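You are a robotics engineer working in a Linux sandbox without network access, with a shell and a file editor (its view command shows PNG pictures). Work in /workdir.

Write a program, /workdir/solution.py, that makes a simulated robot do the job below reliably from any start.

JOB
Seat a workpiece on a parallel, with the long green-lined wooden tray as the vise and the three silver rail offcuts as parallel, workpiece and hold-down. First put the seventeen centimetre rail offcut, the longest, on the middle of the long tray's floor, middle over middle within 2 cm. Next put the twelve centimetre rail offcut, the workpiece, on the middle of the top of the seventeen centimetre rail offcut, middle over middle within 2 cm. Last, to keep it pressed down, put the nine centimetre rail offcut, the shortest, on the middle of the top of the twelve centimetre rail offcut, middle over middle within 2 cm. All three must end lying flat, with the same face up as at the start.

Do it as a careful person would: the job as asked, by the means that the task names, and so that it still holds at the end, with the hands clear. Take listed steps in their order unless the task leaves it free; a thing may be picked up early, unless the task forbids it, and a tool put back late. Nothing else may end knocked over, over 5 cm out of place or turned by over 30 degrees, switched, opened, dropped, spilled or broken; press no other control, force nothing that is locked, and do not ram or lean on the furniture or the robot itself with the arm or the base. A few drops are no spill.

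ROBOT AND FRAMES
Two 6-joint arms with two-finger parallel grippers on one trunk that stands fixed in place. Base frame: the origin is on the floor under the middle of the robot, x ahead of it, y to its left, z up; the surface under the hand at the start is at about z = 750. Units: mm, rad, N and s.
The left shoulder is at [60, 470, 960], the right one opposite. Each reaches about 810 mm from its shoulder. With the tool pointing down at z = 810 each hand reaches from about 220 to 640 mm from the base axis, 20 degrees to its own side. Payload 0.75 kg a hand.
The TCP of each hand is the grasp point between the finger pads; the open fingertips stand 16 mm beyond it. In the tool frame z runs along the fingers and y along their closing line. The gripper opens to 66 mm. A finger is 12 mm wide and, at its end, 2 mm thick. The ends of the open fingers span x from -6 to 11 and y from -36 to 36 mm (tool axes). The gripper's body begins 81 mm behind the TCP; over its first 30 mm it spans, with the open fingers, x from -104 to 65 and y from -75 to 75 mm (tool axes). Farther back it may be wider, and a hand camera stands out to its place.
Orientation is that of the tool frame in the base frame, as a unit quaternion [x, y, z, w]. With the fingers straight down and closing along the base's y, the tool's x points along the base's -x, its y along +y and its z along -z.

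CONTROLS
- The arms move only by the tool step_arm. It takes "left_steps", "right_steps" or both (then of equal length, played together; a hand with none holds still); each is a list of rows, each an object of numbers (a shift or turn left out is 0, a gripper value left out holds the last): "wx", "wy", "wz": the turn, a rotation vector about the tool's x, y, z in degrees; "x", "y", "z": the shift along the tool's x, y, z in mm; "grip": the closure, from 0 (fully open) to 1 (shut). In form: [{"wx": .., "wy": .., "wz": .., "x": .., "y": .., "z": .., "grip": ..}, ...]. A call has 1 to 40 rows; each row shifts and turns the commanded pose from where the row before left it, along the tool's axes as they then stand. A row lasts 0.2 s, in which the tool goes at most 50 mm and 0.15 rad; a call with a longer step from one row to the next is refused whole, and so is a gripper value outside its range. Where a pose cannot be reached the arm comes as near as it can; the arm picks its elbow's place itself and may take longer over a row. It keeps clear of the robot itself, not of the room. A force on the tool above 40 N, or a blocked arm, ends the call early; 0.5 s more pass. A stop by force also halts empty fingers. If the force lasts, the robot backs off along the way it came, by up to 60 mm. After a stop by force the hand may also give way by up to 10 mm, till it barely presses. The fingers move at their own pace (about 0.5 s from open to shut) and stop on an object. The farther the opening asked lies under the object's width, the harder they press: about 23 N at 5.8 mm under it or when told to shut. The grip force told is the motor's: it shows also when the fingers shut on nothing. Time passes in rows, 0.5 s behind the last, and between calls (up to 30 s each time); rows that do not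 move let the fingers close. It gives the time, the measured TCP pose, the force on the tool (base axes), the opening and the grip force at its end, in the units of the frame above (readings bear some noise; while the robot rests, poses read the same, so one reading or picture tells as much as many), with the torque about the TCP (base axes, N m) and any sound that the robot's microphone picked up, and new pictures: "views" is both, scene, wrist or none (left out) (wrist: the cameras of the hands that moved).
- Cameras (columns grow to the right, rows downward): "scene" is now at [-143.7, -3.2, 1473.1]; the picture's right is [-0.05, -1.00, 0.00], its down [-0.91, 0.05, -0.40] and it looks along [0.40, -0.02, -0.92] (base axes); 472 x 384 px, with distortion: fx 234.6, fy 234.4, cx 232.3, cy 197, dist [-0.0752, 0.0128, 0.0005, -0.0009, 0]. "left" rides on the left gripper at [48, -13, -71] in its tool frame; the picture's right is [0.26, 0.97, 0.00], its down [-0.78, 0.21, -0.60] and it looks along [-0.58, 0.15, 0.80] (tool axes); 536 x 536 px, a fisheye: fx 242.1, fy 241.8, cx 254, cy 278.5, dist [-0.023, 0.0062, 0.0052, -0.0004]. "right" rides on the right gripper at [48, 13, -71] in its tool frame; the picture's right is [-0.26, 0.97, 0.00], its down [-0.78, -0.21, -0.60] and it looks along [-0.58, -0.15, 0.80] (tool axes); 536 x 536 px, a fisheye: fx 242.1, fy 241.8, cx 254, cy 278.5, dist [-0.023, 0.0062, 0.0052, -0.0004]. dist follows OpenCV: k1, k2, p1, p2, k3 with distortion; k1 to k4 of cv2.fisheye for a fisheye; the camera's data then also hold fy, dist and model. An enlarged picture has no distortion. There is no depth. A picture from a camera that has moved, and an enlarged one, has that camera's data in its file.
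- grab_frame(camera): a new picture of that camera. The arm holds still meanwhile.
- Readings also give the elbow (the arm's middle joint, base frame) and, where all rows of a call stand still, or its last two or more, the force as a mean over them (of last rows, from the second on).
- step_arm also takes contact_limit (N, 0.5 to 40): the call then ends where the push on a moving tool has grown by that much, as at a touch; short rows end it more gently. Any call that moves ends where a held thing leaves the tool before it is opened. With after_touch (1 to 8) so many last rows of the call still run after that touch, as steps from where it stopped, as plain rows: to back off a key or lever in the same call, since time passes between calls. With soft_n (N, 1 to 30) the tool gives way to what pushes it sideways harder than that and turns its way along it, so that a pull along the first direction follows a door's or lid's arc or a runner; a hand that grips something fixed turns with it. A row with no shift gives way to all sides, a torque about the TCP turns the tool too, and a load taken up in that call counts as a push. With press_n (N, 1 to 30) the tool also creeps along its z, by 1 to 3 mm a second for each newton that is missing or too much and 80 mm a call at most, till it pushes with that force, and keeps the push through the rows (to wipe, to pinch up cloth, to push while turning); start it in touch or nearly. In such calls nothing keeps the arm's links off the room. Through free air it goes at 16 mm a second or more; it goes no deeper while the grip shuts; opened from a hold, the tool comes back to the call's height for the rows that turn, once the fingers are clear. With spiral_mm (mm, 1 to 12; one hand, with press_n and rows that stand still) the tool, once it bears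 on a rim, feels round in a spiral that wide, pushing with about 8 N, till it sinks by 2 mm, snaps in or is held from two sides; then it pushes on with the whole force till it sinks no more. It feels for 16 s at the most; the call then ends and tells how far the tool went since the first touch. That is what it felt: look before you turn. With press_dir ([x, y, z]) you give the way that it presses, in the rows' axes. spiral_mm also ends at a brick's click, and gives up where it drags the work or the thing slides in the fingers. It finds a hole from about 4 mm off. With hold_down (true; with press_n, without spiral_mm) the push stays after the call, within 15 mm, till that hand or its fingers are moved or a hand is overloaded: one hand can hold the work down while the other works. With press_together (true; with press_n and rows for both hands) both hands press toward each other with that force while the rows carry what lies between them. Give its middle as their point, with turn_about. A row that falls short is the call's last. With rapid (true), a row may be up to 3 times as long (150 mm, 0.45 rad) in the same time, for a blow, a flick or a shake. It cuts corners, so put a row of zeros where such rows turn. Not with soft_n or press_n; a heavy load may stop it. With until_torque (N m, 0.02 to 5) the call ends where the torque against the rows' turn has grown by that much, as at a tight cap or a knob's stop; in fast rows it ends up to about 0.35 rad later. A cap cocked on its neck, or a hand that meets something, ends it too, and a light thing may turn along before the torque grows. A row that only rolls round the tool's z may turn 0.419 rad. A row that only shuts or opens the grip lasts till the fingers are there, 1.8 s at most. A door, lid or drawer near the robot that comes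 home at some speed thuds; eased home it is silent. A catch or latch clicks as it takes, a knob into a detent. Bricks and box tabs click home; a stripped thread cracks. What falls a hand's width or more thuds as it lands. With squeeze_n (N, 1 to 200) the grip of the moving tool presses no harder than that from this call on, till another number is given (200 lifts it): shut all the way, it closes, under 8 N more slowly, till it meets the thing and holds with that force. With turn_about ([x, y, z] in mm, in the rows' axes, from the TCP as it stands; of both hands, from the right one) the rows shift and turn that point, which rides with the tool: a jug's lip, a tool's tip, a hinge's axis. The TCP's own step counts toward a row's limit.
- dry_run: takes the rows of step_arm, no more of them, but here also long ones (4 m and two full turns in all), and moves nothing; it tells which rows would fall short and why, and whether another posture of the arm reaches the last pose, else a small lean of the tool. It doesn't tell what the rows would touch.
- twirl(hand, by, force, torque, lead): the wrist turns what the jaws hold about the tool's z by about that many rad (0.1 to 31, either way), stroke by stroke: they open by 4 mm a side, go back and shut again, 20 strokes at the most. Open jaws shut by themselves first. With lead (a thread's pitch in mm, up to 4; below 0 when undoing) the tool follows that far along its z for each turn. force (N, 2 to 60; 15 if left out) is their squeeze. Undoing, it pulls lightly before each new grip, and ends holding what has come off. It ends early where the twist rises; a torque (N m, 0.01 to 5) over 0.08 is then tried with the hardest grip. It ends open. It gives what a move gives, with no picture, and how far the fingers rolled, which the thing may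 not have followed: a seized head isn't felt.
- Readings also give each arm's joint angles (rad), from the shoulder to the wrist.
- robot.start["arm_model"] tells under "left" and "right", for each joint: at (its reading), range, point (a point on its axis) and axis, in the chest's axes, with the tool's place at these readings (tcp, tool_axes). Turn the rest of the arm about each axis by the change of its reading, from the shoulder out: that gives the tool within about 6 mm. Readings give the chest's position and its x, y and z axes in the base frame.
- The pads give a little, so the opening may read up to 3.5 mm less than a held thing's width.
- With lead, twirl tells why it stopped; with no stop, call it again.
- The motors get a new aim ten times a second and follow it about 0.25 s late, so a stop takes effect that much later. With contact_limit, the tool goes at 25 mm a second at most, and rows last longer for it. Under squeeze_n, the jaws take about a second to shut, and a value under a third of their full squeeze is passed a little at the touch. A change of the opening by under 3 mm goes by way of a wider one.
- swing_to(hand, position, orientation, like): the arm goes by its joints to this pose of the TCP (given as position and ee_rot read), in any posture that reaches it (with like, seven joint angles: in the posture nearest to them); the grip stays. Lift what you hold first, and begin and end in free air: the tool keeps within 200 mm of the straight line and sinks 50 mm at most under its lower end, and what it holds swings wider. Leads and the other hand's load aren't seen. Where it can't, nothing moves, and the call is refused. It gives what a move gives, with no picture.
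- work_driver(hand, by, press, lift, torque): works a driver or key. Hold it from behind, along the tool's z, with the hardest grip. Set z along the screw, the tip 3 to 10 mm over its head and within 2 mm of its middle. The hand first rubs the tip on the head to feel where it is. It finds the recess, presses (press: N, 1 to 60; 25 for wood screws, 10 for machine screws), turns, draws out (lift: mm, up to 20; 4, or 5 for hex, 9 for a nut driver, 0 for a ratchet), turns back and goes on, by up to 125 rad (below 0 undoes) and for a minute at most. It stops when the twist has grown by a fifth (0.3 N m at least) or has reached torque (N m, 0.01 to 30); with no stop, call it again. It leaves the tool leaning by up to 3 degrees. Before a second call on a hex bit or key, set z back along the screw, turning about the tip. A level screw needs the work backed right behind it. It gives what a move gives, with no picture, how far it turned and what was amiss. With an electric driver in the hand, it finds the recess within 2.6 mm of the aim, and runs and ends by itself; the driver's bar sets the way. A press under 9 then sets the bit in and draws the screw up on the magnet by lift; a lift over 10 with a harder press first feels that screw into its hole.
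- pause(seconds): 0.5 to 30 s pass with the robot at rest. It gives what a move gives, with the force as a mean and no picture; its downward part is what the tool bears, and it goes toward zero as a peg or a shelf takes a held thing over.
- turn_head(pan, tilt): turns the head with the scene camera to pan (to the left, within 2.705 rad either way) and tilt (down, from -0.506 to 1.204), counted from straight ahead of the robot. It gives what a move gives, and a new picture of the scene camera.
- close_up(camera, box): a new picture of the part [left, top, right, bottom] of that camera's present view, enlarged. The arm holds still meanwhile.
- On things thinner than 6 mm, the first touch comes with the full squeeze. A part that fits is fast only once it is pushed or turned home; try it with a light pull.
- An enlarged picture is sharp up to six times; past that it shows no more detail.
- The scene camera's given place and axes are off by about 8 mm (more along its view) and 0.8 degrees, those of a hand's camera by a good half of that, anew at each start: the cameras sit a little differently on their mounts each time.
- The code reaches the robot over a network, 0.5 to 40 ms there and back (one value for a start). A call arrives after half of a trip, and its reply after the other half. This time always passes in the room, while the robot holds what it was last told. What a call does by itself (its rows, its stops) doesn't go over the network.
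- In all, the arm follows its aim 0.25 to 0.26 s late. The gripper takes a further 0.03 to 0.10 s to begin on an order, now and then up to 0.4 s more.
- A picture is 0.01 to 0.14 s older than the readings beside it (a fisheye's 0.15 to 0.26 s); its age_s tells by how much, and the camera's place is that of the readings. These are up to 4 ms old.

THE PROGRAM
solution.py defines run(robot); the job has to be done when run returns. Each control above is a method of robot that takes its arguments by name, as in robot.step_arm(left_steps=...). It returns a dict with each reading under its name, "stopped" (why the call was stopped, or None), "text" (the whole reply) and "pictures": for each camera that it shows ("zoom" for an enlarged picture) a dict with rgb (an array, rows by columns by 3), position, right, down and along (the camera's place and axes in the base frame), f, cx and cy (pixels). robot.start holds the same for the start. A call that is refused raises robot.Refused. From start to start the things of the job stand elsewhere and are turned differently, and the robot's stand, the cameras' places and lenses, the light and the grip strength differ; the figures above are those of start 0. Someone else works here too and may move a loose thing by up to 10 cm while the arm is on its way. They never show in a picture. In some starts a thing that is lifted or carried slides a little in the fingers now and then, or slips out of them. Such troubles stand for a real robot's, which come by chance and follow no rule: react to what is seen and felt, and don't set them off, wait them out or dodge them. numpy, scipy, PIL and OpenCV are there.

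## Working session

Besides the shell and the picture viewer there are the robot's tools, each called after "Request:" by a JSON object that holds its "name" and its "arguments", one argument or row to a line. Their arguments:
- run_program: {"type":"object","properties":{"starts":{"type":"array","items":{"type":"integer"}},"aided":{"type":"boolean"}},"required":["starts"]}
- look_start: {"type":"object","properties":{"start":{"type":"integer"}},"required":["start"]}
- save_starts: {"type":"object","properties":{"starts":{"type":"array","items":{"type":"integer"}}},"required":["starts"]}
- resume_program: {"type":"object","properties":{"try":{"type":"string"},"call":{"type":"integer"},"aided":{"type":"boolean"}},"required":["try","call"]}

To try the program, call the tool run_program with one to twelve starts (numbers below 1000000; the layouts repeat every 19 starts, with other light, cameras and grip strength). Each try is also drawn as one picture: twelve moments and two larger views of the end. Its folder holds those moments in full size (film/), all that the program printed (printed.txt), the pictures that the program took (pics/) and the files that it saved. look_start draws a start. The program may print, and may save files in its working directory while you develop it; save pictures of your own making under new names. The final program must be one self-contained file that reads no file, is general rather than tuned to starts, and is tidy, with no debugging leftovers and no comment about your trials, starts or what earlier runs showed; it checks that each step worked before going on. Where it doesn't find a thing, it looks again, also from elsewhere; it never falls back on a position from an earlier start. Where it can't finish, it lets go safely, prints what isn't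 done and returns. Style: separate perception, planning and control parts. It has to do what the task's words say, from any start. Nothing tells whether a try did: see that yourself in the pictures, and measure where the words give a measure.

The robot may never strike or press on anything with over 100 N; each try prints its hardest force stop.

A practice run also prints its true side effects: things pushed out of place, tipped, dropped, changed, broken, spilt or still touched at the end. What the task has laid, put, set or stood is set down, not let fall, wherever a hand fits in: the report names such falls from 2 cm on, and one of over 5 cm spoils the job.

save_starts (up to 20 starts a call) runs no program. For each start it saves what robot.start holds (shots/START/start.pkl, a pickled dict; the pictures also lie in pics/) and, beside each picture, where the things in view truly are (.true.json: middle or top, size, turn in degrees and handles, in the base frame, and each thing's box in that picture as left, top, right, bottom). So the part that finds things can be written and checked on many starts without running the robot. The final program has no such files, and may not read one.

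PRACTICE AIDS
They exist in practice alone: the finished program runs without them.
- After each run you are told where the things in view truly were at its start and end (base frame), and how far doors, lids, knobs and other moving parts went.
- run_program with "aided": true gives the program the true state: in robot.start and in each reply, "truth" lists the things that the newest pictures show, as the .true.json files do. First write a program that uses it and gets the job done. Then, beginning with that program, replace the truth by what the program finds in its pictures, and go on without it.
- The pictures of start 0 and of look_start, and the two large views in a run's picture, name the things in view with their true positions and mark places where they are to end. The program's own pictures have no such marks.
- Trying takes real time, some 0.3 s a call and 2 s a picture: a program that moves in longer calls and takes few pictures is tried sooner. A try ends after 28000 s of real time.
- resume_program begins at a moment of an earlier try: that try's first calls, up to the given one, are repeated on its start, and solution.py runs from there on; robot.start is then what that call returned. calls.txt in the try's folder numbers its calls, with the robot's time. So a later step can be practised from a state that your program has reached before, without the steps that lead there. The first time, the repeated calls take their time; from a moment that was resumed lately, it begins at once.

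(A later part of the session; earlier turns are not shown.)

```bash
cd /workdir; sed -n 331,900p dev/p3_ctrl.py
```

```text
    def park(self):
        for arm in self.arms:
            arm.park()

    def nearest(self, point):
        """The arms, the one whose shoulder is nearer to this point first."""
        return sorted(self.arms, key=lambda arm: np.linalg.norm(arm.chain.shoulder[:2] - point))

    # -- finding things

    def hand_view(self, arm, point, height=180):
        for other in self.arms:
            if other is not arm:
                other.park()
        hand = vantage(arm, point, height)
        if hand is None:
            raise Trouble(f"the {arm.side} hand cannot look at {np.round(point)}")
        arm.travel(hand)
        return arm.look()

    def views_around(self, arm, place):
        """Views of a place from above and then from its sides, as far as the arm reaches."""
        for x, y, height in np.roll(VIEWPOINTS, -self.detours, axis=0):
            point = carry(place, (x, y, 0))[:2]
            if vantage(arm, point, height) is not None:
                yield self.hand_view(arm, point, height)

    def head_views(self):
        """Enlarged views around each of HEAD_TILES."""
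        self.park()
        whole = View(self.robot.turn_head(pan=0.0, tilt=0.95)["pictures"]["scene"])
        for x, y in HEAD_TILES:
            corners = whole.project(grid((x - 240, x + 240), (y - 240, y + 240), [TABLE_Z]))
            corners = np.clip(corners, 0, whole.light.shape[::-1])
            box = [int(value) for value in (*corners.min(axis=0), *corners.max(axis=0))]
            yield View(self.robot.close_up(camera="scene", box=box)["pictures"]["zoom"])

    def survey(self):
        """Finds the tray and the loose rails with the head, and what is missing with the hands."""
        self.loose = {}
        for point, view in zip(HEAD_TILES, self.head_views()):
            self.scan(view, point, 260)
        for point in LOOKOUTS:
            if self.tray is None or self.length not in self.loose:
                self.scan(self.hand_view(self.nearest(point)[0], point, 240), point, 200)
        if self.tray is None:
            raise Trouble("the tray is nowhere to be seen")
        if self.length not in self.loose:
            self.stack_in_doubt, self.vacant = True, []
            raise Trouble(f"the {self.length} mm rail is nowhere to be seen")

    def free_spots(self):
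        """The places next to the tray where the head sees room for the rail that is due."""
        views = list(self.head_views())
        trays = (find_tray(view, self.tray[:2, 3], 200, (10, 0.3 * DEG)) for view in views)
        tray = next((aligned(tray, self.tray) for tray in trays if tray is not None), None)
        if tray is None:
            self.tray = None
            raise Trouble("the tray is not where it was")
        return [self.tray @ spot for spot in spots_around_tray() if any(
            is_bare(view, raised(tray @ spot, -HALF), self.length / 2 + 12, SPOT_GAP - 12)
            for view in views)]

    def rails_in(self, view, middle, reach, lengths):
        """The loose rails around middle. A hand's view is also searched on the stack and aslant."""
        tops, slopes = [TABLE_Z + SIDE + 2], SLOPES[:1]
        if view.fisheye:
            tops += [FLOOR_Z + SIDE * (n + 2) for n in range(self.level)]
            slopes = SLOPES if self.falls else slopes
        found = find_rails(view, middle, reach, tops, lengths, slopes)
        return {length: resting(pose) for length, pose in found.items()}

    def due_in(self, view, place, reach):
        """The pose of the rail that is due, if the view shows it around this place."""
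        return self.rails_in(view, place[:2, 3], reach, [self.length]).get(self.length)

    def scan(self, view, middle, reach):
        if self.tray is None:
            tray = find_tray(view, middle, reach, (10, (4 if view.fisheye else 0.3) * DEG))
            if tray is not None:
                self.tray, self.tray_seen_by = at_height(tray, FLOOR_Z), None
        missing = [length for length in LENGTHS[self.level:] if length not in self.loose]
        for length, pose in self.rails_in(view, middle, reach, missing).items():
            if view.fisheye or all(distance(pose, place) > 30 for place in self.vacant):
                self.loose[length] = at_height(pose, TABLE_Z + HALF)

    def tray_in(self, view, needs_end=True):
        """The tray's pose in a hand's view, or None."""
        slack = 8, 3 * DEG
        tray = fit_tray(view, self.tray, slack, (10, 6, 3, 2), needs_end)
        return find_tray(view, self.tray[:2, 3], 240, slack) if tray is None else tray

    def note_tray(self, arm, view, tray):
        """Takes the tray's pose from a hand's view, and corrects the hand by it."""
        if tray is None:
            self.tray = None
            raise Trouble("the tray is not where it was")
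        self.tray, self.tray_seen_by = aligned(arm.true_up(view, tray), self.tray), arm

    def see_tray(self, arm, view):
        self.note_tray(arm, view, self.tray_in(view))

    def see_held(self, arm):
        """Measures how the rail sits in the fingers. Gives the view, with the rail masked."""
        view = arm.look()
        rail = track_rail(view, arm.rail, self.length, GRIPPED)
        if rail is None:
            raise Trouble("the rail does not sit in the fingers as it should")
        arm.held = inverse(arm.hand) @ rail
        hide_rail(view, rail, self.length)
        return view

    def see_loose(self, arm):
        """Takes a close look at the rail that is due, from one side or another."""
        place = self.loose.pop(self.length)
        for view in self.views_around(arm, place):
            rail = self.due_in(view, place, 170)
            if rail is not None:
                self.loose[self.length] = rail
                return
        self.vacant.append(place)
        self.stack_in_doubt |= distance(place, self.tray) < TRAY_HALF[0]
        raise Trouble("the rail is not where it was")

    def follow_rail(self, plan, play):
        """Looks again at the rail under the hand."""
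        view = plan.arm.look()
        rail = self.due_in(view, plan.start, 120)
        if rail is None:
            rail = track_rail(view, plan.start, self.length, play)
        if rail is None:
            raise Trouble("the rail is not seen under the hand")
        if distance(rail, plan.start) > 25:
            self.loose[self.length] = rail
            raise Trouble("the rail lies elsewhere now")
        plan.start = aligned(resting(rail), plan.start)

    def check_seat(self, view, level):
        """Whether the view shows the rail of this level seated; it then tops the stack."""
        seat = self.tray @ self.seats[level]
        rail = find_stacked(view, seat, LENGTHS[level])
        if rail is None or not is_seated(rail, seat):
            return False
        above = at_height(inverse(self.tray) @ rail, self.seats[level][2, 3] + SIDE)
        self.seats[level + 1:level + 2] = [above]
        self.level, self.stack_in_doubt = level + 1, False
        return True

    def review_stack(self):
        """Looks how much of the stack stands. The doubt stays while the rail due lies on it."""
        arm = self.nearest(self.tray[:2, 3])[0]
        levels = [level for level, length in enumerate(LENGTHS[:len(self.seats)])
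                  if distance(self.loose.get(length, self.tray), self.tray) < 40]
        for view in islice(self.views_around(arm, self.tray), 4):
            self.see_tray(arm, view)
            if any(self.check_seat(view, level) for level in reversed(levels)):
                return
            rail = self.due_in(view, self.tray, 170)
            if rail is not None and (self.level == 0 or rail[2, 3] > FLOOR_Z + HALF + 7):
                self.loose[self.length], self.stack_in_doubt = rail, self.level > 0
                return
        self.level, self.stack_in_doubt = 0, False

    # -- the steps

    def advance(self):
        """One round of work: sorts out what a setback left unclear, and moves the rail due."""
        if any(arm.held is not None for arm in self.arms):
            self.leave()
        if self.tray is None:
            self.survey()
        if self.stack_in_doubt:
            self.review_stack()
        if self.done:
            return
        if self.length not in self.loose:
            self.survey()
        covered = self.stack_in_doubt
        plan = self.choose_plan(aside=covered)
        spot = inverse(self.tray) @ plan.goal
        plan = self.approach(plan)
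        self.grip(plan)
        self.stack_in_doubt = True
        self.lift(plan)
        if plan.to_seat:
            self.put_on_stack(plan)
        else:
            self.put_aside(plan, spot)
            self.stack_in_doubt = covered

    def choose_plan(self, aside):
        """Plans the way of the rail that is due: to its seat, or to a spot beside the tray."""
        def ends():
            start = self.loose[self.length]
            low = max(TABLE_Z + HALF - start[2, 3], 0)
            return raised(start, low), self.tray @ self.seats[self.level]

        def direct(room):
            return transfers([arm], start, seat, seat, room)

        def relayed(room):
            return relays(arm, self.arms, start, self.free_spots(), seat, room)

        start, seat = ends()
        arms = [arm for arm in self.nearest(start[:2, 3])
                if arm is not self.balked and vantage(arm, start[:2, 3], 180) is not None]
        arms = arms or self.nearest(start[:2, 3])
        arm = next((plan.arm for plan in transfers(arms, start, seat, seat)), arms[0])
        if self.tray_seen_by is not arm:
            self.see_tray(arm, self.hand_view(arm, self.tray[:2, 3]))
        self.see_loose(arm)
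        start, seat = ends()
        passed = self.detours
        self.attempts[self.level] += 1
        kinds = (relayed, direct) if aside else (direct, relayed)
        for room, ways in product((ROOM, LEAST_ROOM), kinds):
            plan = first_workable(ways(room), passed)
            if plan is not None:
                self.balked = None
                return plan
        self.balked = arm
        raise Trouble(f"the {arm.side} arm has no way to move the rail")

    def steer(self, plan, back, tolerance):
        """Brings the hand, by its camera, in line with its grip on the rail and so far back."""
        for _ in range(4):
            plan.arm.move(plan.hand(plan.taken, back), STEADY, 0.75 * tolerance)
            self.follow_rail(plan, LYING)
            if plan.arm.miss(plan.hand(plan.taken, back)) < tolerance:
                return

    def approach(self, plan):
        """Takes the hand over the rail that is due. Gives the plan, suited to what it sees."""
        del self.loose[self.length]
        plan.arm.travel(plan.hand(plan.taken, APPROACH))
        plan.arm.jaws(APPROACH_WIDTH)
        self.steer(plan, 55, 8.0)
        return first_workable([plan]) or plan

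    def grip(self, plan):
        """Steers the fingers around the middle of the rail that is due, and shuts them.

        Next to the tray's rim a fingertip may land on it; the rail is then gripped higher up.
        """
        arm = plan.arm
        self.steer(plan, 28, 2.0 - abs(plan.lean))
        arm.move(plan.hand(plan.taken, 10), SLOW, 2.0)
        arm.shift(plan.hand(plan.taken), SLOW)
        arm.relax()
        self.follow_rail(plan, GRIPPED)
        if min(arm.miss(plan.hand(plan.taken, back)) for back in (0, 5)) > 4.5:
            raise Trouble("the fingers are not around the rail's middle")
        arm.jaws(0)
        if not SIDE - 4 < arm.width < SIDE * (1 + abs(plan.lean)) + 4:
            width = arm.width
            arm.release(APPROACH_WIDTH)
            raise Trouble(f"the fingers shut to {width:.0f} mm, which is not the rail")

    def lift(self, plan):
        """Lifts the gripped rail a little, and checks that it sits well in the fingers."""
        arm = plan.arm
        arm.held = inverse(plan.hand(np.eye(4)))
        arm.held[[0, 2], 3] = carry(inverse(arm.hand), plan.start[:3, 3])[[0, 2]]
        arm.way, depth = [plan.taken, *plan.way()], arm.held[2, 3]
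        arm.withdraw(arm.hand[2, 3] + 16, SLOW)
        arm.squeeze(LIGHT)
        arm.bring(arm.way[1], STEADY, 5)
        if arm.width > SIDE + 2:
            raise Trouble("the rail is not square to the fingers")
        self.see_held(arm)
        if arm.held[2, 3] > depth + 10:
            raise Trouble("the rail has slid to the fingertips")

    def carry_over(self, plan, place):
        """Carries the rail over this place in the tray's frame, wherever the tray now stands."""
        arm = plan.arm
        arm.bring(arm.way[-1], STEADY, 6, arm.way[2:-1])
        view = self.see_held(arm)
        if self.tray_in(view, plan.to_seat) is None:
            arm.bring(arm.way[-1] @ make_pose((-25, 0, 10)), STEADY, 6)
            view = self.see_held(arm)
        self.note_tray(arm, view, self.tray_in(view, plan.to_seat))
        goal = aligned(self.tray @ place, plan.goal)
        arm.bring(at_height(goal, plan.aloft(plan.goal)[2, 3]), STEADY, 4)

    def put_on_stack(self, plan):
        arm, seat = plan.arm, self.seats[self.level]

        def goal():
            return aligned(self.tray @ seat, plan.goal)

        self.carry_over(plan, seat)
        for _ in range(5):
            arm.bring(raised(goal(), HOVER_GAP), SLOW, 1.5)
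            view = self.see_held(arm)
            tray = fit_tray(view, self.tray, (3, 0.7 * DEG), (10, 6, 3, 2), needs_end=False)
            self.note_tray(arm, view, tray)
            if misalignment(arm.rail, goal()) < 2:
                break
        if misalignment(arm.rail, goal()) > 4:
            raise Trouble("the rail does not come to rest over its seat")
        if self.level and is_missing(view, raised(goal(), -SIDE), LENGTHS[self.level - 1]):
            raise Trouble("the rail below has left its seat")
        arm.set_down(goal(), RELEASE_WIDTH)
        view = arm.look()
        self.see_tray(arm, view)
        if not self.check_seat(view, self.level):
            raise Trouble(f"the {self.length} mm rail is not on its seat")

    def put_aside(self, plan, spot):
        self.carry_over(plan, spot)
        arm, goal = plan.arm, aligned(self.tray @ spot, plan.goal)
        arm.bring(raised(goal, HOVER_GAP), SLOW, 2)
        arm.set_down(goal, APPROACH_WIDTH)
        self.loose[self.length] = goal

    def leave(self):
        """Frees the hands and takes them clear. Any further work begins with a fresh look."""
        for arm in self.arms:
            if arm.held is not None:
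                self.loose[self.length] = arm.let_go()
        self.tray_seen_by = None
        for arm in self.arms:
            arm.park()
            arm.forget()


def run(robot):
    job = Job(robot)

    def attempt(step):
        try:
            step()
        except Exception as trouble:        # whatever it is, the hands must still be freed
            print(f"Setback: {trouble}.")
            return False
        return True

    for _ in range(MOST_ROUNDS):
        if not job.done and not attempt(job.advance):
            attempt(job.leave)
    if not any(attempt(job.leave) for _ in range(3)):
        print("Not done: the hands could not be taken clear.")
    for length in LENGTHS[job.level:]:
        print(f"Not done: the {length} mm rail is not seated.")
    if job.done:
        print("The three rails are stacked in the middle of the tray.")
    if job.falls:
        print("Not confirmed: that a rail which fell has the same face up; its faces look alike.")
```

```bash
cd /workdir; ls runs/033_start21; cat runs/033_start21/printed.txt | head -40; grep -v '^   [cd]' runs/033_start21/trace.txt | cut -c1-170 | head -150
```

```text
calls.txt
film
film.png
fr.pkl
log.pkl
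pics
printed.txt
solution.py
trace.txt
Setback: the right arm was stopped (stopped in row 1 (right hand): the held thing left the tool; the commanded pose is now the measured one).
Setback: the right arm has no way to move the rail.
Setback: the tray is not where it was.
Setback: the fingers are not around the rail's middle.
Setback: the right arm was stopped (stopped in row 5 (right hand): the held thing left the tool; the commanded pose is now the measured one).
Setback: the left arm was stopped (stopped in row 11 (left hand): the held thing left the tool; the commanded pose is now the measured one).
The three rails are stacked in the middle of the tray.
Not confirmed: that a rail which fell has the same face up; its faces look alike.
170r20 120r20 90l0relay 90r25 90l25relay 90r30 90r30 90l15relay 90r25 TILT nine 90 calls 340 pics 106 t 549 real 890
  #1 tray [477.7 -19.3 763.4] h87.8 p0.1 si1.00/1.00 en1.00/1.00 true [491.0, -25.0, 758.0] -2.0
  #1 find [170, 120, 90] 170 [311.6 -68.4 770.3] h89.4 p0.0 true [323.0, -74.0, 763.0] 0.0; 120 [ 396.8 -240.3  761.5] h-0.1 p0.1 true [404.0, -244.0, 763.0] -90.0; 90 [4
  #2 find [] 
  #3 find [] 
  #4 fingers [-6.6  1.6 -4.4]
  #4 tray None si0.00/1.00 en0.84/1.00 true [491.0, -25.0, 758.0] -2.0
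  #4 tray [489.9 -15.2 755. ] h88.7 p0.0 tilt [1.6 3. ] rise -4.0 si1.00/1.00 en1.00/1.00 true [491.0, -25.0, 758.0] -2.0
  #5 find [170] 170 [324.  -61.3 761.9] h90.3 p-2.9 true [323.0, -74.0, 763.0] 0.0
PLAN 170 right pitch 20 lean 0 [324.  -61.3 762.5] h90.3 p0.0 -> [489.9 -15.2 767.5] h88.7 p0.0
  #6 find [170] 170 [318.  -64.7 762.8] h91.4 p1.0 true [323.0, -74.0, 763.0] 0.0
  #7 find [170] 170 [318.  -64.8 762.5] h91.6 p1.2 true [323.0, -74.0, 763.0] 0.0
  #8 find [170] 
  #8 trackH 170 [318.4 -64.7 762.7] h91.7 p0.8 d [ 0.1 -0.4  0.2] si1.00/0.9 sl0.99/1.0 fr1.00/1.0 ba0.00/0.0 true [323.0, -74.0, 763.0] 0.0
  ease 25.2 N8.0
  #9 trackH 170 [320.6 -64.1 803.5] h91.8 p1.0 d [ 0.  -1.  -0.6] si0.95/0.5 sl0.99/1.0 fr1.00/0.9 ba0.00/0.0 true [325.0, -74.0, 804.0] 0.0
     held [ 5.4 -1.   9.3] h-0.3 p-18.8
  #10 trackH 170 [488.2 -87.5 801.4] h88.4 p0.1 d [ 0.   0.3 -1.6] si0.98/0.5 sl0.97/1.0 fr1.00/0.9 ba0.00/0.0 true [492.0, -97.0, 802.0] -3.0 TILT1
     held [ 5.9 -0.7 10.8] h0.0 p-18.8
  #10 tray [484.9 -18.  755. ] h89.3 p0.0 tilt [2.  3.2] rise -3.8 si1.00/0.49 en1.00/0.20 true [491.0, -25.0, 758.0] -2.0
  #11 trackH 170 [485.1 -18.6 777.3] h89.2 p-0.2 d [0. 0. 0.] si1.00/0.5 sl0.99/1.0 fr1.00/0.9 ba0.00/0.0 true [488.0, -28.0, 778.0] -1.0 TILT1
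     held [ 5.9 -0.7 10.8] h0.0 p-18.8
  #11 tray [486.4 -18.1 755. ] h89.1 p0.0 tilt [1.7 3.3] rise -3.5 si1.00/0.49 en1.00/0.05 true [491.0, -25.0, 758.0] -2.0
  #12 tray [487.1 -15.7 755. ] h89.0 p0.0 tilt [1.8 2.4] rise -4.0 si1.00/0.89 en0.83/0.72 true [491.0, -25.0, 758.0] -2.0
  #12 trackS 170 [487.1 -17.9 767.7] h89.0 p0.1 d [-2.3 -0.1  0.2] si1.00/1.0 sl1.00/1.0 fr1.00/1.0 ba1.00/1.0 true [491.0, -27.0, 768.0] -1.0
  #13 find [120] 120 [ 408.  -237.8  764.4] h1.0 p-2.9 true [404.0, -244.0, 763.0] -90.0
PLAN 120 right pitch 20 lean 0 [ 408.  -237.8  764.4] h-179.0 p0.0 -> [487.1 -17.9 792.5] h89.0 p0.0
  #14 find [120] 120 [ 397.8 -244.6  761.7] h1.1 p-0.6 true [404.0, -244.0, 763.0] -90.0
  #15 find [120] 120 [ 397.  -244.3  760.8] h1.3 p-1.3 true [404.0, -244.0, 763.0] -90.0
  #16 find [120] 120 [ 397.8 -244.3  761.9] h1.4 p-0.3 true [404.0, -244.0, 763.0] -90.0
  ease 25.3 N8.4
  #17 trackH 120 [ 397.9 -243.4  802.4] h-178.8 p-0.7 d [-0.5 -1.5 -1. ] si1.00/0.5 sl0.91/0.9 fr0.00/1.0 ba1.00/1.0 true [404.0, -243.0, 804.0] -90.0
     held [ 4.6 -1.5  8.6] h0.5 p-20.6
  #18 trackH 120 [486.  -88.5 816.9] h89.6 p0.8 d [0.7 1.5 1.5] si1.00/0.5 sl1.00/1.0 fr1.00/0.9 ba1.00/1.0 true [490.0, -97.0, 818.0] 179.0 TILT1
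     held [3.4 0.  7.5] h0.2 p-19.9
  #18 tray [485.3 -18.6 755. ] h89.4 p0.0 tilt [2.2 2.7] rise -4.7 si1.00/0.28 en1.00/0.20 true [491.0, -25.0, 758.0] -2.0
  #19 trackH 120 [486.9 -20.6 802.1] h89.6 p0.1 d [ 0.1 -0.4 -0.3] si1.00/0.5 sl0.98/0.9 fr1.00/0.9 ba0.88/1.0 true [490.0, -30.0, 804.0] 179.0 TILT1
     held [ 3.4 -0.4  7.8] h0.1 p-19.6
  #19 tray [486.9 -18.9 755. ] h89.0 p0.0 tilt [1.8 2.7] rise -3.8 si1.00/0.61 en0.00/0.00 true [491.0, -25.0, 758.0] -2.0
  #19 stub 170 missing False d [-0.1 -0.5 -0.5] si0.98/0.1 sl0.96/0.1 fr0.00/0.0 ba0.00/0.0 len 24
  #20 tray [490.7 -15.9 755. ] h88.9 p0.0 tilt [1.8 1. ] rise -4.2 si1.00/0.94 en0.79/0.89 true [491.0, -25.0, 758.0] -2.0
  #20 trackS 120 [490.1 -20.4 792.5] h88.6 p0.0 d [-2.3  0.7  0. ] si1.00/1.0 sl1.00/1.0 fr1.00/1.0 ba1.00/1.0 true [492.0, -29.0, 793.0] 178.0
  #21 fingers [ 5.7 -0.3 -5.8]
  #21 tray [484.8 -19.1 755. ] h87.5 p0.0 tilt [-2.   1.1] rise -1.0 si1.00/1.00 en1.00/1.00 true [491.0, -25.0, 758.0] -2.0
  #22 find [90] 90 [426.1 185.1 767.2] h-1.2 p-2.2 true [432.0, 181.0, 763.0] -90.0
  #24 tray [477.6 -19.2 763.5] h87.8 p0.1 si0.71/1.00 en1.00/1.00 true [491.0, -25.0, 758.0] -2.0
PLAN 90 left pitch 0 lean 0 [426.1 185.1 767.2] h-1.2 p0.0 -> [383.8  75.4 762.5] h-92.5 p0.0
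  #27 find [90] 90 [427.1 181.9 765. ] h-1.6 p0.4 true [432.0, 181.0, 763.0] -90.0
  #28 find [90] 90 [427.5 182.2 766.3] h-1.7 p-1.3 true [432.0, 181.0, 763.0] -90.0
  #29 find [90] 90 [427.9 182.5 766. ] h178.2 p0.6 true [432.0, 181.0, 763.0] -90.0
  ease 25.2 N8.5
  #30 trackH 90 [427.4 184.8 803.1] h-1.6 p-1.7 d [0.3 0.2 0.7] si0.90/0.5 sl0.95/1.0 fr1.00/0.9 ba1.00/1.0 true [431.0, 183.0, 799.0] -90.0 TILT1
     held [3.5 0.2 9. ] h0.4 p-1.3
  #31 trackH 90 [383.4  75.9 801.1] h-92.4 p-0.4 d [-0.3 -0.2 -3.3] si1.00/0.5 sl1.00/1.0 fr1.00/0.9 ba1.00/1.0 true [382.0, 69.0, 798.0] 179.0 TILT1
     held [ 3.8  0.  12.3] h0.0 p-1.4
  #31 tray [487.9 -19.2 755. ] h87.0 p0.0 tilt [-1.6  1.6] rise -2.5 si0.93/0.39 en0.95/0.67 true [491.0, -25.0, 758.0] -2.0
  #32 tray [490.1 -14.4 755. ] h88.9 p0.0 tilt [1.7 2.5] rise -6.1 si1.00/1.00 en1.00/1.00 true [491.0, -25.0, 758.0] -2.0
  #33 find [90] 90 [385.7  81.3 762.7] h89.2 p1.2 true [387.0, 70.0, 763.0] 179.0
PLAN 90 right pitch 25 lean 0 [385.7  81.3 762.7] h89.2 p0.0 -> [489.5 -19.  817.5] h88.7 p0.0
  #34 find [90] 90 [382.5  78.  760.9] h89.3 p0.5 true [387.0, 70.0, 763.0] 179.0
  #35 find [90] 90 [382.4  78.9 760.2] h89.3 p0.9 true [387.0, 70.0, 763.0] 179.0
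  #36 find [90] 90 [382.5  79.1 759.6] h89.5 p1.2 true [387.0, 70.0, 763.0] 179.0
  ease 24.8 N8.2
   STOPPED step_arm stopped in row 1 (right hand): the held thing left the tool; the comma [300.2, 400.2, 1024.8] [385.4, 74.0, 819.8]
PRINT Setback: the right arm was stopped (stopped in row 1 (right hand): the held thing left the tool; the commanded pose is now the measured one).
  #37 fingers [-7.   1.1 -4.1]
  #37 tray None si0.00/1.00 en0.97/1.00 true [491.0, -25.0, 758.0] -2.0
  #37 tray [497.4 -17.  755. ] h88.6 p0.0 tilt [1.5 1.2] rise -4.6 si1.00/1.00 en1.00/1.00 true [491.0, -25.0, 758.0] -2.0
  #37 trackS 120 [497.  -21.8 792.7] h88.4 p0.0 d [-2.5  0.4  0.2] si0.97/1.0 sl1.00/1.0 fr0.88/1.0 ba1.00/1.0 true [492.0, -29.0, 793.0] 178.0
  #38 find [90] 90 [409.1  89.9 757.2] h108.7 p8.2 true [403.0, 76.0, 763.0] 10.0 TILT90
  #40 tray [477.9 -19.2 763.2] h87.8 p0.1 si0.71/1.00 en1.00/1.00 true [491.0, -25.0, 758.0] -2.0
  #44 tray [477.8 -19.2 763.3] h87.8 p0.1 si0.71/1.00 en1.00/1.00 true [491.0, -25.0, 758.0] -2.0
PRINT Setback: the right arm has no way to move the rail.
  #47 fingers None
  #47 tray [483.1 -19.6 755. ] h87.5 p0.0 tilt [-2.1  1.3] rise -0.3 si1.00/0.99 en1.00/0.98 true [491.0, -25.0, 758.0] -2.0
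  #48 fingers [ 6.  -0.3 -6. ]
  #48 find [90] 90 [397.7  81.  766. ] h104.3 p0.5 true [403.0, 76.0, 763.0] 10.0 TILT90
  #50 tray [477.7 -19.2 763.4] h87.8 p0.1 si0.71/1.00 en1.00/1.00 true [491.0, -25.0, 758.0] -2.0
PLAN 90 left pitch 25 lean 0 [397.7  81.  766. ] h-75.7 p0.0 -> [375.5 -74.8 762.5] h-92.5 p0.0
  #53 find [90] 90 [397.9  83.3 764.1] h103.5 p0.1 true [403.0, 76.0, 763.0] 10.0 TILT90
  #54 find [90] 90 [398.5  82.9 763.1] h103.2 p-0.2 true [403.0, 76.0, 763.0] 10.0 TILT90
  #55 find [90] 90 [399.8  82.3 762.4] h103.0 p-0.9 true [403.0, 76.0, 763.0] 10.0 TILT90
  ease 25.3 N8.5
  #56 trackH 90 [399.5  83.  813.7] h-77.1 p-0.2 d [0. 0. 0.] si0.83/0.4 sl1.00/1.0 fr1.00/0.9 ba1.00/1.0 true [402.0, 76.0, 814.0] -46.0 TILT90
     held [ 5.9  0.  10.1] h0.0 p-25.0
  #57 trackH 90 [374.9 -74.2 805.1] h-92.6 p-0.3 d [0. 0. 0.] si1.00/0.4 sl0.97/1.0 fr1.00/0.9 ba1.00/1.0 true [375.0, -82.0, 806.0] -42.0 TILT91
     held [ 5.9  0.  10.1] h0.0 p-25.0
  #57 tray None si0.55/0.46 en0.83/0.38 true [491.0, -25.0, 758.0] -2.0
  #57 tray None si0.54/0.45 en0.88/0.39 true [491.0, -25.0, 758.0] -2.0
  #58 trackH 90 [377.8 -49.8 811.4] h-92.6 p-0.6 d [-0.7  0.7 -0.6] si1.00/0.5 sl0.95/0.9 fr0.00/0.9 ba1.00/1.0 true [377.0, -58.0, 813.0] -26.0 TILT91
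     held [ 6.7  0.7 10.4] h-0.3 p-25.5
  #58 tray None si0.30/0.39 en0.00/0.00 true [491.0, -25.0, 758.0] -2.0
PRINT Setback: the tray is not where it was.
  #60 tray [478.  -19.3 763.4] h87.7 p0.1 si0.70/1.00 en1.00/1.00 true [492.0, -25.0, 758.0] -2.0
  #60 find [90] 90 [389.5  78.4 776.3] h103.9 p0.0 true [404.0, 74.0, 763.0] 2.0 TILT90
  #61 find [] 
  #62 find [] 
  #63 fingers [-7.   1.3 -5. ]
  #63 tray None si0.00/1.00 en0.81/1.00 true [492.0, -25.0, 758.0] -2.0
  #63 tray [490.4 -13.7 755. ] h88.6 p0.0 tilt [1.9 2.6] rise -7.0 si1.00/1.00 en1.00/1.00 true [492.0, -25.0, 758.0] -2.0
  #63 trackS 120 [491.5 -19.9 792.5] h88.5 p-0.0 d [-3.9 -1.1 -0. ] si0.97/1.0 sl0.79/1.0 fr1.00/1.0 ba1.00/1.0 true [492.0, -29.0, 793.0] 178.0
  #64 find [90] 90 [401.5  85.6 764.8] h104.9 p0.9 true [404.0, 74.0, 763.0] 2.0 TILT90
  #66 tray [477.8 -19.3 763.7] h87.7 p0.1 si0.70/1.00 en1.00/1.00 true [492.0, -25.0, 758.0] -2.0
PLAN 90 right pitch 30 lean 0 [401.5  85.6 764.8] h104.9 p0.0 -> [491.5 -19.9 817.5] h88.5 p0.0
  #69 find [90] 90 [398.2  81.1 758.7] h105.1 p0.6 true [404.0, 74.0, 763.0] 2.0 TILT90
  #70 find [90] 90 [397.7  82.  757.8] h105.2 p0.9 true [404.0, 74.0, 763.0] 2.0 TILT90
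  #71 find [90] 90 [398.   81.9 758. ] h105.2 p0.8 true [404.0, 74.0, 763.0] 2.0 TILT90
PRINT Setback: the fingers are not around the rail's middle.
  #73 find [90] 90 [389.6  78.5 776.2] h104.0 p0.0 true [404.0, 74.0, 763.0] 2.0 TILT90
  #74 find [] 
  #75 find [] 
  #76 fingers [-6.9  1.5 -4.4]
  #76 tray [492.1 -12.4 755. ] h88.1 p0.0 tilt [1.8 2.3] rise -5.9 si1.00/1.00 en1.00/1.00 true [492.0, -23.0, 758.0] -2.0
  #77 find [90] 90 [402.6  85.7 765.5] h105.0 p1.3 true [404.0, 74.0, 763.0] 2.0 TILT90
  #79 tray [479.3 -17.  763.1] h87.1 p0.1 si0.70/1.00 en1.00/1.00 true [492.0, -23.0, 758.0] -2.0
PLAN 90 right pitch 30 lean 0 [402.6  85.7 765.5] h105.0 p0.0 -> [493.1 -18.6 817.5] h88.0 p0.0
  #82 find [90] 90 [398.2  81.2 759.7] h105.2 p0.4 true [404.0, 74.0, 763.0] 2.0 TILT90
  #83 find [90] 90 [397.7  81.8 758.9] h105.3 p0.7 true [404.0, 74.0, 763.0] 2.0 TILT90
  #84 find [90] 90 [397.7  82.2 758.7] h105.2 p0.8 true [404.0, 74.0, 763.0] 2.0 TILT90
  ease 24.9 N9.0
   STOPPED step_arm stopped in row 5 (right hand): the held thing left the tool; the comma [299.3, 400.5, 1025.9] [399.5, 79.1, 817.8]
PRINT Setback: the right arm was stopped (stopped in row 5 (right hand): the held thing left the tool; the commanded pose is now the measured one).
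  #85 fingers [-6.6  1.2 -5.3]
  #85 tray [492.  -11.8 755. ] h87.8 p0.0 tilt [1.5 2.5] rise -6.0 si1.00/1.00 en1.00/1.00 true [493.0, -23.0, 758.0] -3.0
  #85 trackS 120 [492.9 -17.7 792.3] h87.6 p-0.0 d [-3.6 -1.  -0.2] si1.00/1.0 sl0.52/1.0 fr1.00/1.0 ba1.00/1.0 true [493.0, -27.0, 793.0] 177.0
  #86 fingers [ 5.8 -0.2 -5.4]
  #86 tray [486.1 -16.6 755. ] h86.6 p0.0 tilt [-2.   1.1] rise -0.9 si1.00/1.00 en1.00/1.00 true [493.0, -23.0, 758.0] -3.0
  #87 find [90] 90 [387.9  77.9 765.8] h108.1 p-0.2 true [391.0, 74.0, 763.0] -144.0 TILT90
  #89 tray [479.5 -16.7 763. ] h86.9 p0.1 si0.70/1.00 en1.00/1.00 true [493.0, -23.0, 758.0] -3.0
PLAN 90 left pitch 15 lean 0 [387.9  77.9 765.8] h-71.9 p0.0 -> [379.5 -40.2 762.5] h-93.4 p0.0
  #92 find [90] 90 [387.8  81.  764.6] h107.4 p0.2 true [391.0, 74.0, 763.0] -144.0 TILT90
  #93 find [90] 90 [388.2  81.  763.6] h107.3 p-0.3 true [391.0, 74.0, 763.0] -144.0 TILT90
  #94 find [90] 90 [388.4  80.8 763.5] h107.2 p-0.2 true [391.0, 74.0, 763.0] -144.0 TILT90
  ease 25.1 N8.3
  #95 trackH 90 [387.5  83.8 806.3] h-73.4 p-0.6 d [ 0.  -0.1  0.3] si1.00/0.5 sl1.00/1.0 fr1.00/0.8 ba1.00/1.0 true [390.0, 77.0, 805.0] -68.0 TILT90
     held [ 5.3 -0.1  9.1] h0.5 p-15.1
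   STOPPED step_arm stopped in row 11 (left hand): the held thing left the tool; the comma [377.9, -48.5, 811.4] [300.3, -399.7, 1025.4]
PRINT Setback: the left arm was stopped (stopped in row 11 (left hand): the held thing left the tool; the commanded pose is now the measured one).
  #96 fingers [-6.1  1.4 -5.9]
  #96 tray None si0.01/1.00 en0.81/1.00 true [493.0, -23.0, 758.0] -3.0
  #96 tray [492.9  -9.1 755. ] h87.7 p0.0 tilt [2.2 2.2] rise -6.5 si1.00/1.00 en1.00/1.00 true [493.0, -23.0, 758.0] -3.0
  #96 trackS 120 [493.7 -15.7 792.4] h87.5 p-0.0 d [-4.3 -0.9 -0.1] si1.00/1.0 sl0.52/1.0 fr1.00/1.0 ba1.00/1.0 true [493.0, -27.0, 793.0] 177.0
  #97 find [90] 90 [385.9  -6.1 762.7] h96.9 p-0.4 true [384.0, -17.0, 763.0] -173.0 TILT90
PLAN 90 right pitch 25 lean 0 [385.9  -6.1 762.7] h96.9 p0.0 -> [493.7 -15.7 817.5] h87.5 p0.0
  #98 find [90] 90 [378.4  -8.6 759.8] h97.7 p0.8 true [384.0, -17.0, 763.0] -173.0 TILT90
  #99 find [90] 90 [378.2  -9.2 760.3] h97.7 p0.6 true [384.0, -17.0, 763.0] -173.0 TILT90
  #100 find [90] 90 [378.   -8.3 759.7] h97.8 p1.0 true [384.0, -17.0, 763.0] -173.0 TILT90
  #101 find [90] 90 [377.8  -8.3 759. ] h97.9 p1.2 true [384.0, -17.0, 763.0] -173.0 TILT90
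  ease 24.9 N8.7
  #102 trackH 90 [379.5  -9.3 804.7] h98.0 p2.5 d [ 0.2 -0.4 -0.9] si1.00/0.4 sl0.93/1.0 fr1.00/0.9 ba1.00/1.0 true [385.0, -18.0, 809.0] -72.0 TILT90
     held [ 6.  -0.4 10.3] h0.1 p-22.3
```

```bash
cd /workdir; cat dev/harness.py; cat dev/tiltcheck.py; cat dev/slips.py
```

```text
# ---- dev harness (not part of the final program)
import pickle, time, traceback, sys
np.set_printoptions(precision=1, suppress=True, linewidth=200)
_LOG = []; _T = {}; _TXT = open("trace.txt", "w")
def _p(*a): print(*a, file=_TXT, flush=True)
class _Spy:
    def __init__(self, robot):
        self._r = robot; self.start = robot.start; self.Refused = robot.Refused; self.n = 0; self.t = 0
    def __getattr__(self, name):
        def call(**k):
            r = getattr(self._r, name)(**k); self.n += 1; self.t = r.get("t", self.t)
            for t in r.get("truth", []):
                if "centre" in t: _T[t["name"].split()[0]] = t
            for sd in ("left", "right"):
                if sd + "_wrist_force" in r: _S[sd] = float(np.linalg.norm(r[sd + "_wrist_force"]))
                _S["grip" + sd] = r.get(sd + "_finger_force")
            if r.get("stopped"): _p("   STOPPED", name, r["stopped"][:70], r["left_position"], r["right_position"])
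            if name == "dry_run": _p("   dry", r["text"][:110].replace("\n", " "))
            return r
        return call
_NM = {170: "seventeen", 120: "twelve", 90: "nine"}
def _f(P): return "None" if P is None else f"{P[:3,3]} h{np.degrees(heading_of(P)):.1f} p{np.degrees(np.arcsin(P[2,0])):.1f}"
def _tr(n):
    t = _T.get(n); return f"true {t['centre']} {t.get('yaw')}" + (f" TILT{t['tilt']}" if t.get("tilt") else "") if t else ""
def _wrap(owner, name, after):
    f = owner[name] if isinstance(owner, dict) else getattr(owner, name)
    def g(*a, **k):
        r = f(*a, **k); after(r, *a, **k); return r
    if isinstance(owner, dict): owner[name] = g
    else: setattr(owner, name, g)
_G = globals(); _S = {}
_vi = View.__init__
def _vinit(self, picture):
    _vi(self, picture); self.picture = picture; self.no = len(_LOG); _LOG.append(dict(picture=picture, uses=[]))
View.__init__ = _vinit
def _use(view, kind, **k): _LOG[view.no]["uses"].append(dict(kind=kind, pose=view.pose.copy(), clear=np.packbits(view.clear > 0), truth=dict(_T), **k))
_wrap(_G, "fit_edges", lambda r, *a, **k: _S.update(fit=r, fits=_S.get("fits", [])[-2:] + [r]))
def _sup():
    f = _S["fit"]; return " ".join(f"{k[0:2]}{f.support[k]:.2f}/{f.shown[k]:.1f}" for k in ("side", "slot", "front", "back"))
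def _a_track(r, view, guess, length, play):
    _S["fit"] = next((f for f in _S["fits"][-3:] if f.pose is r), _S["fits"][-2])
    _use(view, "track", guess=guess, length=length, held=play is GRIPPED, result=r, fit=_S["fit"].pose)
    _p(f"  #{view.no} track{'H' if play is GRIPPED else 'L' if play is LYING else 'S'} {length}", _f(r), "d", None if r is None else (inverse(guess) @ r)[:3, 3], _sup(), _tr(_NM[length]))
_wrap(_G, "track_rail", _a_track)
def _a_find(r, view, middle, reach, tops, lengths, slopes):
    _use(view, "find", middle=middle, reach=reach, tops=tops, lengths=lengths, result=r)
    _p(f"  #{view.no} find", lengths, "; ".join(f"{l} {_f(p)} {_tr(_NM[l])}" for l, p in r.items()))
_wrap(_G, "find_rails", _a_find)
def _a_tray(r, view, guess, *a, **k):
    _use(view, "tray", guess=guess, result=r)
    _S["ts"] = " ".join(f"{n[0:2]}{_S['fit'].support[n]:.2f}/{_S['fit'].shown[n]:.2f}" for n in ("side", "end"))
    if r is None or not view.fisheye: _p(f"  #{view.no} tray", _f(r), _S["ts"], _tr("capture"))
_wrap(_G, "fit_tray", _a_tray)
_wrap(Arm, "true_up", lambda r, arm, view, tray: _p(f"  #{view.no} tray", _f(r), "tilt", np.degrees(turn_between(np.eye(4), arm.tilt))[:2], f"rise {arm.rise:.1f}", _S["ts"], _tr("capture")))
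def _a_miss(r, view, rail, length):
    _use(view, "track", guess=rail, length=length, held=False, result=None if r else rail, fit=_S["fit"].pose, stub=True)
    _p(f"  #{view.no} stub {length} missing {r}", "d", (inverse(rail) @ _S["fit"].pose)[:3, 3], _sup(), f"len {_S['fit'].shown['side'] * length:.0f}")
_wrap(_G, "is_missing", _a_miss)
_wrap(_G, "see_fingers", lambda r, view, tool, w: _p(f"  #{view.no} fingers", None if r is None else (inverse(tool) @ r)[:3, 3]))
def _a_follow(r, arm, path, free=True):
    _p(f"   c{arm.robot.n} t{arm.robot.t:.0f} {arm.side[0]} at", arm.hand[:3, 3], "err", arm.reading[:3, 3] - arm.chain.pose(path[-1])[:3, 3], "dq", np.round((arm.joints - path[-1]) * 1000).astype(int), "fr", np.round(arm.friction.values[1:3].ravel() * 1000).astype(int), f"w{arm.width} el{arm.joints[2]:.2f} F{_S[arm.side]:.0f}", "" if free else "feel")
_wrap(Arm, "_follow", _a_follow)
_FR = []
_ff = Arm._follow
def _follow2(arm, path, free=True):
    b, a0 = arm.joints.copy(), arm.aim.copy(); _, way = arm.friction.aims(b, arm.aim, path); _ff(arm, path, free)
    _FR.append(dict(side=arm.side, before=b, aim0=a0, path=np.array(path), way=way, aim=arm.aim.copy(), q=arm.joints.copy(), free=free, held=arm.held is not None, n=arm.robot.n))
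Arm._follow = _follow2
_wrap(Arm, "jaws", lambda r, arm, w: _p(f"   c{arm.robot.n} {arm.side[0]} jaws {w} -> {arm.width} N{_S.get('grip' + arm.side)} at", arm.hand[:3, 3]))
_wrap(Arm, "relax", lambda r, arm: _p(f"   c{arm.robot.n} {arm.side[0]} relax at", arm.hand[:3, 3]))
if hasattr(Arm, "ease_grip"): _wrap(Arm, "ease_grip", lambda r, arm: _p(f"  ease {arm.width} N{_S.get('grip' + arm.side)}"))
_wrap(Job, "see_held", lambda r, job, arm: _p("     held", _f(arm.held @ DOWN)))
def _a_plan(r, job, aside):
    p = r[0] if isinstance(r, tuple) else r
    s = f"PLAN {job.length} {p.arm.side} pitch {np.degrees(p.pitch):.0f} lean {np.degrees(p.lean):.0f} {_f(p.start)} -> {_f(p.goal)}"
    _p(s); _S.setdefault("plans", []).append(f"{job.length}{p.arm.side[0]}{np.degrees(p.pitch):.0f}" + (f"L{np.degrees(p.lean):.0f}" if p.lean else "" if p.to_seat else "relay"))
_wrap(Job, "choose_plan", _a_plan)
for _n in ("advance", "leave"):
    def _mk(f):
        def g(job):
            try: return f(job)
            except (Trouble, job.robot.Refused): raise
            except Exception: _print("CRASH", traceback.format_exc()[-600:]); _p(traceback.format_exc()); raise
        return g
    setattr(Job, _n, _mk(getattr(Job, _n)))
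_print = print
def print(*a, **k):
    if "file" not in k: _print("PRINT", *a, file=_TXT, flush=True)
    _print(*a, **k)
_run = run
def run(robot):
    spy = _Spy(robot); t0 = time.time()
    try: _run(spy)
    except Exception: _print(traceback.format_exc()[-1500:]); _p(traceback.format_exc())
    _print(" ".join(_S.get("plans", [])), *(f"TILT {n} {t['tilt']}" for n, t in _T.items() if n in _NM.values() and t.get("tilt", 0) > 3), f"calls {spy.n} pics {len(_LOG)} t {spy.t:.0f} real {time.time()-t0:.0f}")
    pickle.dump(_LOG, open("log.pkl", "wb")); pickle.dump(_FR, open("fr.pkl", "wb"))
def run(robot):
    reply = robot.grab_frame(camera="scene")
    for thing in reply["truth"]:
        if "rail" in thing["name"]:
            print("CHECK", thing["name"].split()[0], thing.get("centre"), "yaw", thing.get("yaw"), "tilt", thing.get("tilt"))
import re,glob,sys
for f in sorted(sum((glob.glob(f'/workdir/runs/{r}_*/trace.txt') for r in sys.argv[1:]),[])):
    L=open(f).read().split('\n'); n=None; 
    for i,l in enumerate(L):
        m=re.match(r'PLAN (\d+) (\w+) pitch (\S+) lean (\S+)',l)
        if m: n=m.group(1); side=m.group(2); pl=m.group(3),m.group(4); held='-'
        if l.startswith('     held'): held=re.search(r'\[(.*?)\]',l).group(1).split()[2]
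        if 'STOPPED' in l and 'held thing' in l:
            row=re.search(r'row (\d+)',l).group(1); ps=re.findall(r'\[(.*?)\]',l); p=ps[-2 if side=='left' else -1] if len(ps)>1 else '?'
            prev=[x for x in L[:i] if re.match(r'   c\d+ t',x)][-1]; pp=re.search(r'at \[(.*?)\]',prev).group(1).split()
            def tr(lines):
                for x in lines:
                    m=re.search(rf'(?:track\w|\]) {n} .*?(true \[.*?\] \S+( TILT\d+)?)',x)
                    if m: return m.group(1).replace('.0','')
            print(f.split('/')[3],n,side[0],'p/l',*pl,'row',row,'heldz',held,'from',*pp,'stop',p,'| was',tr(L[:i][::-1]),'| now',tr(L[i:]))
```

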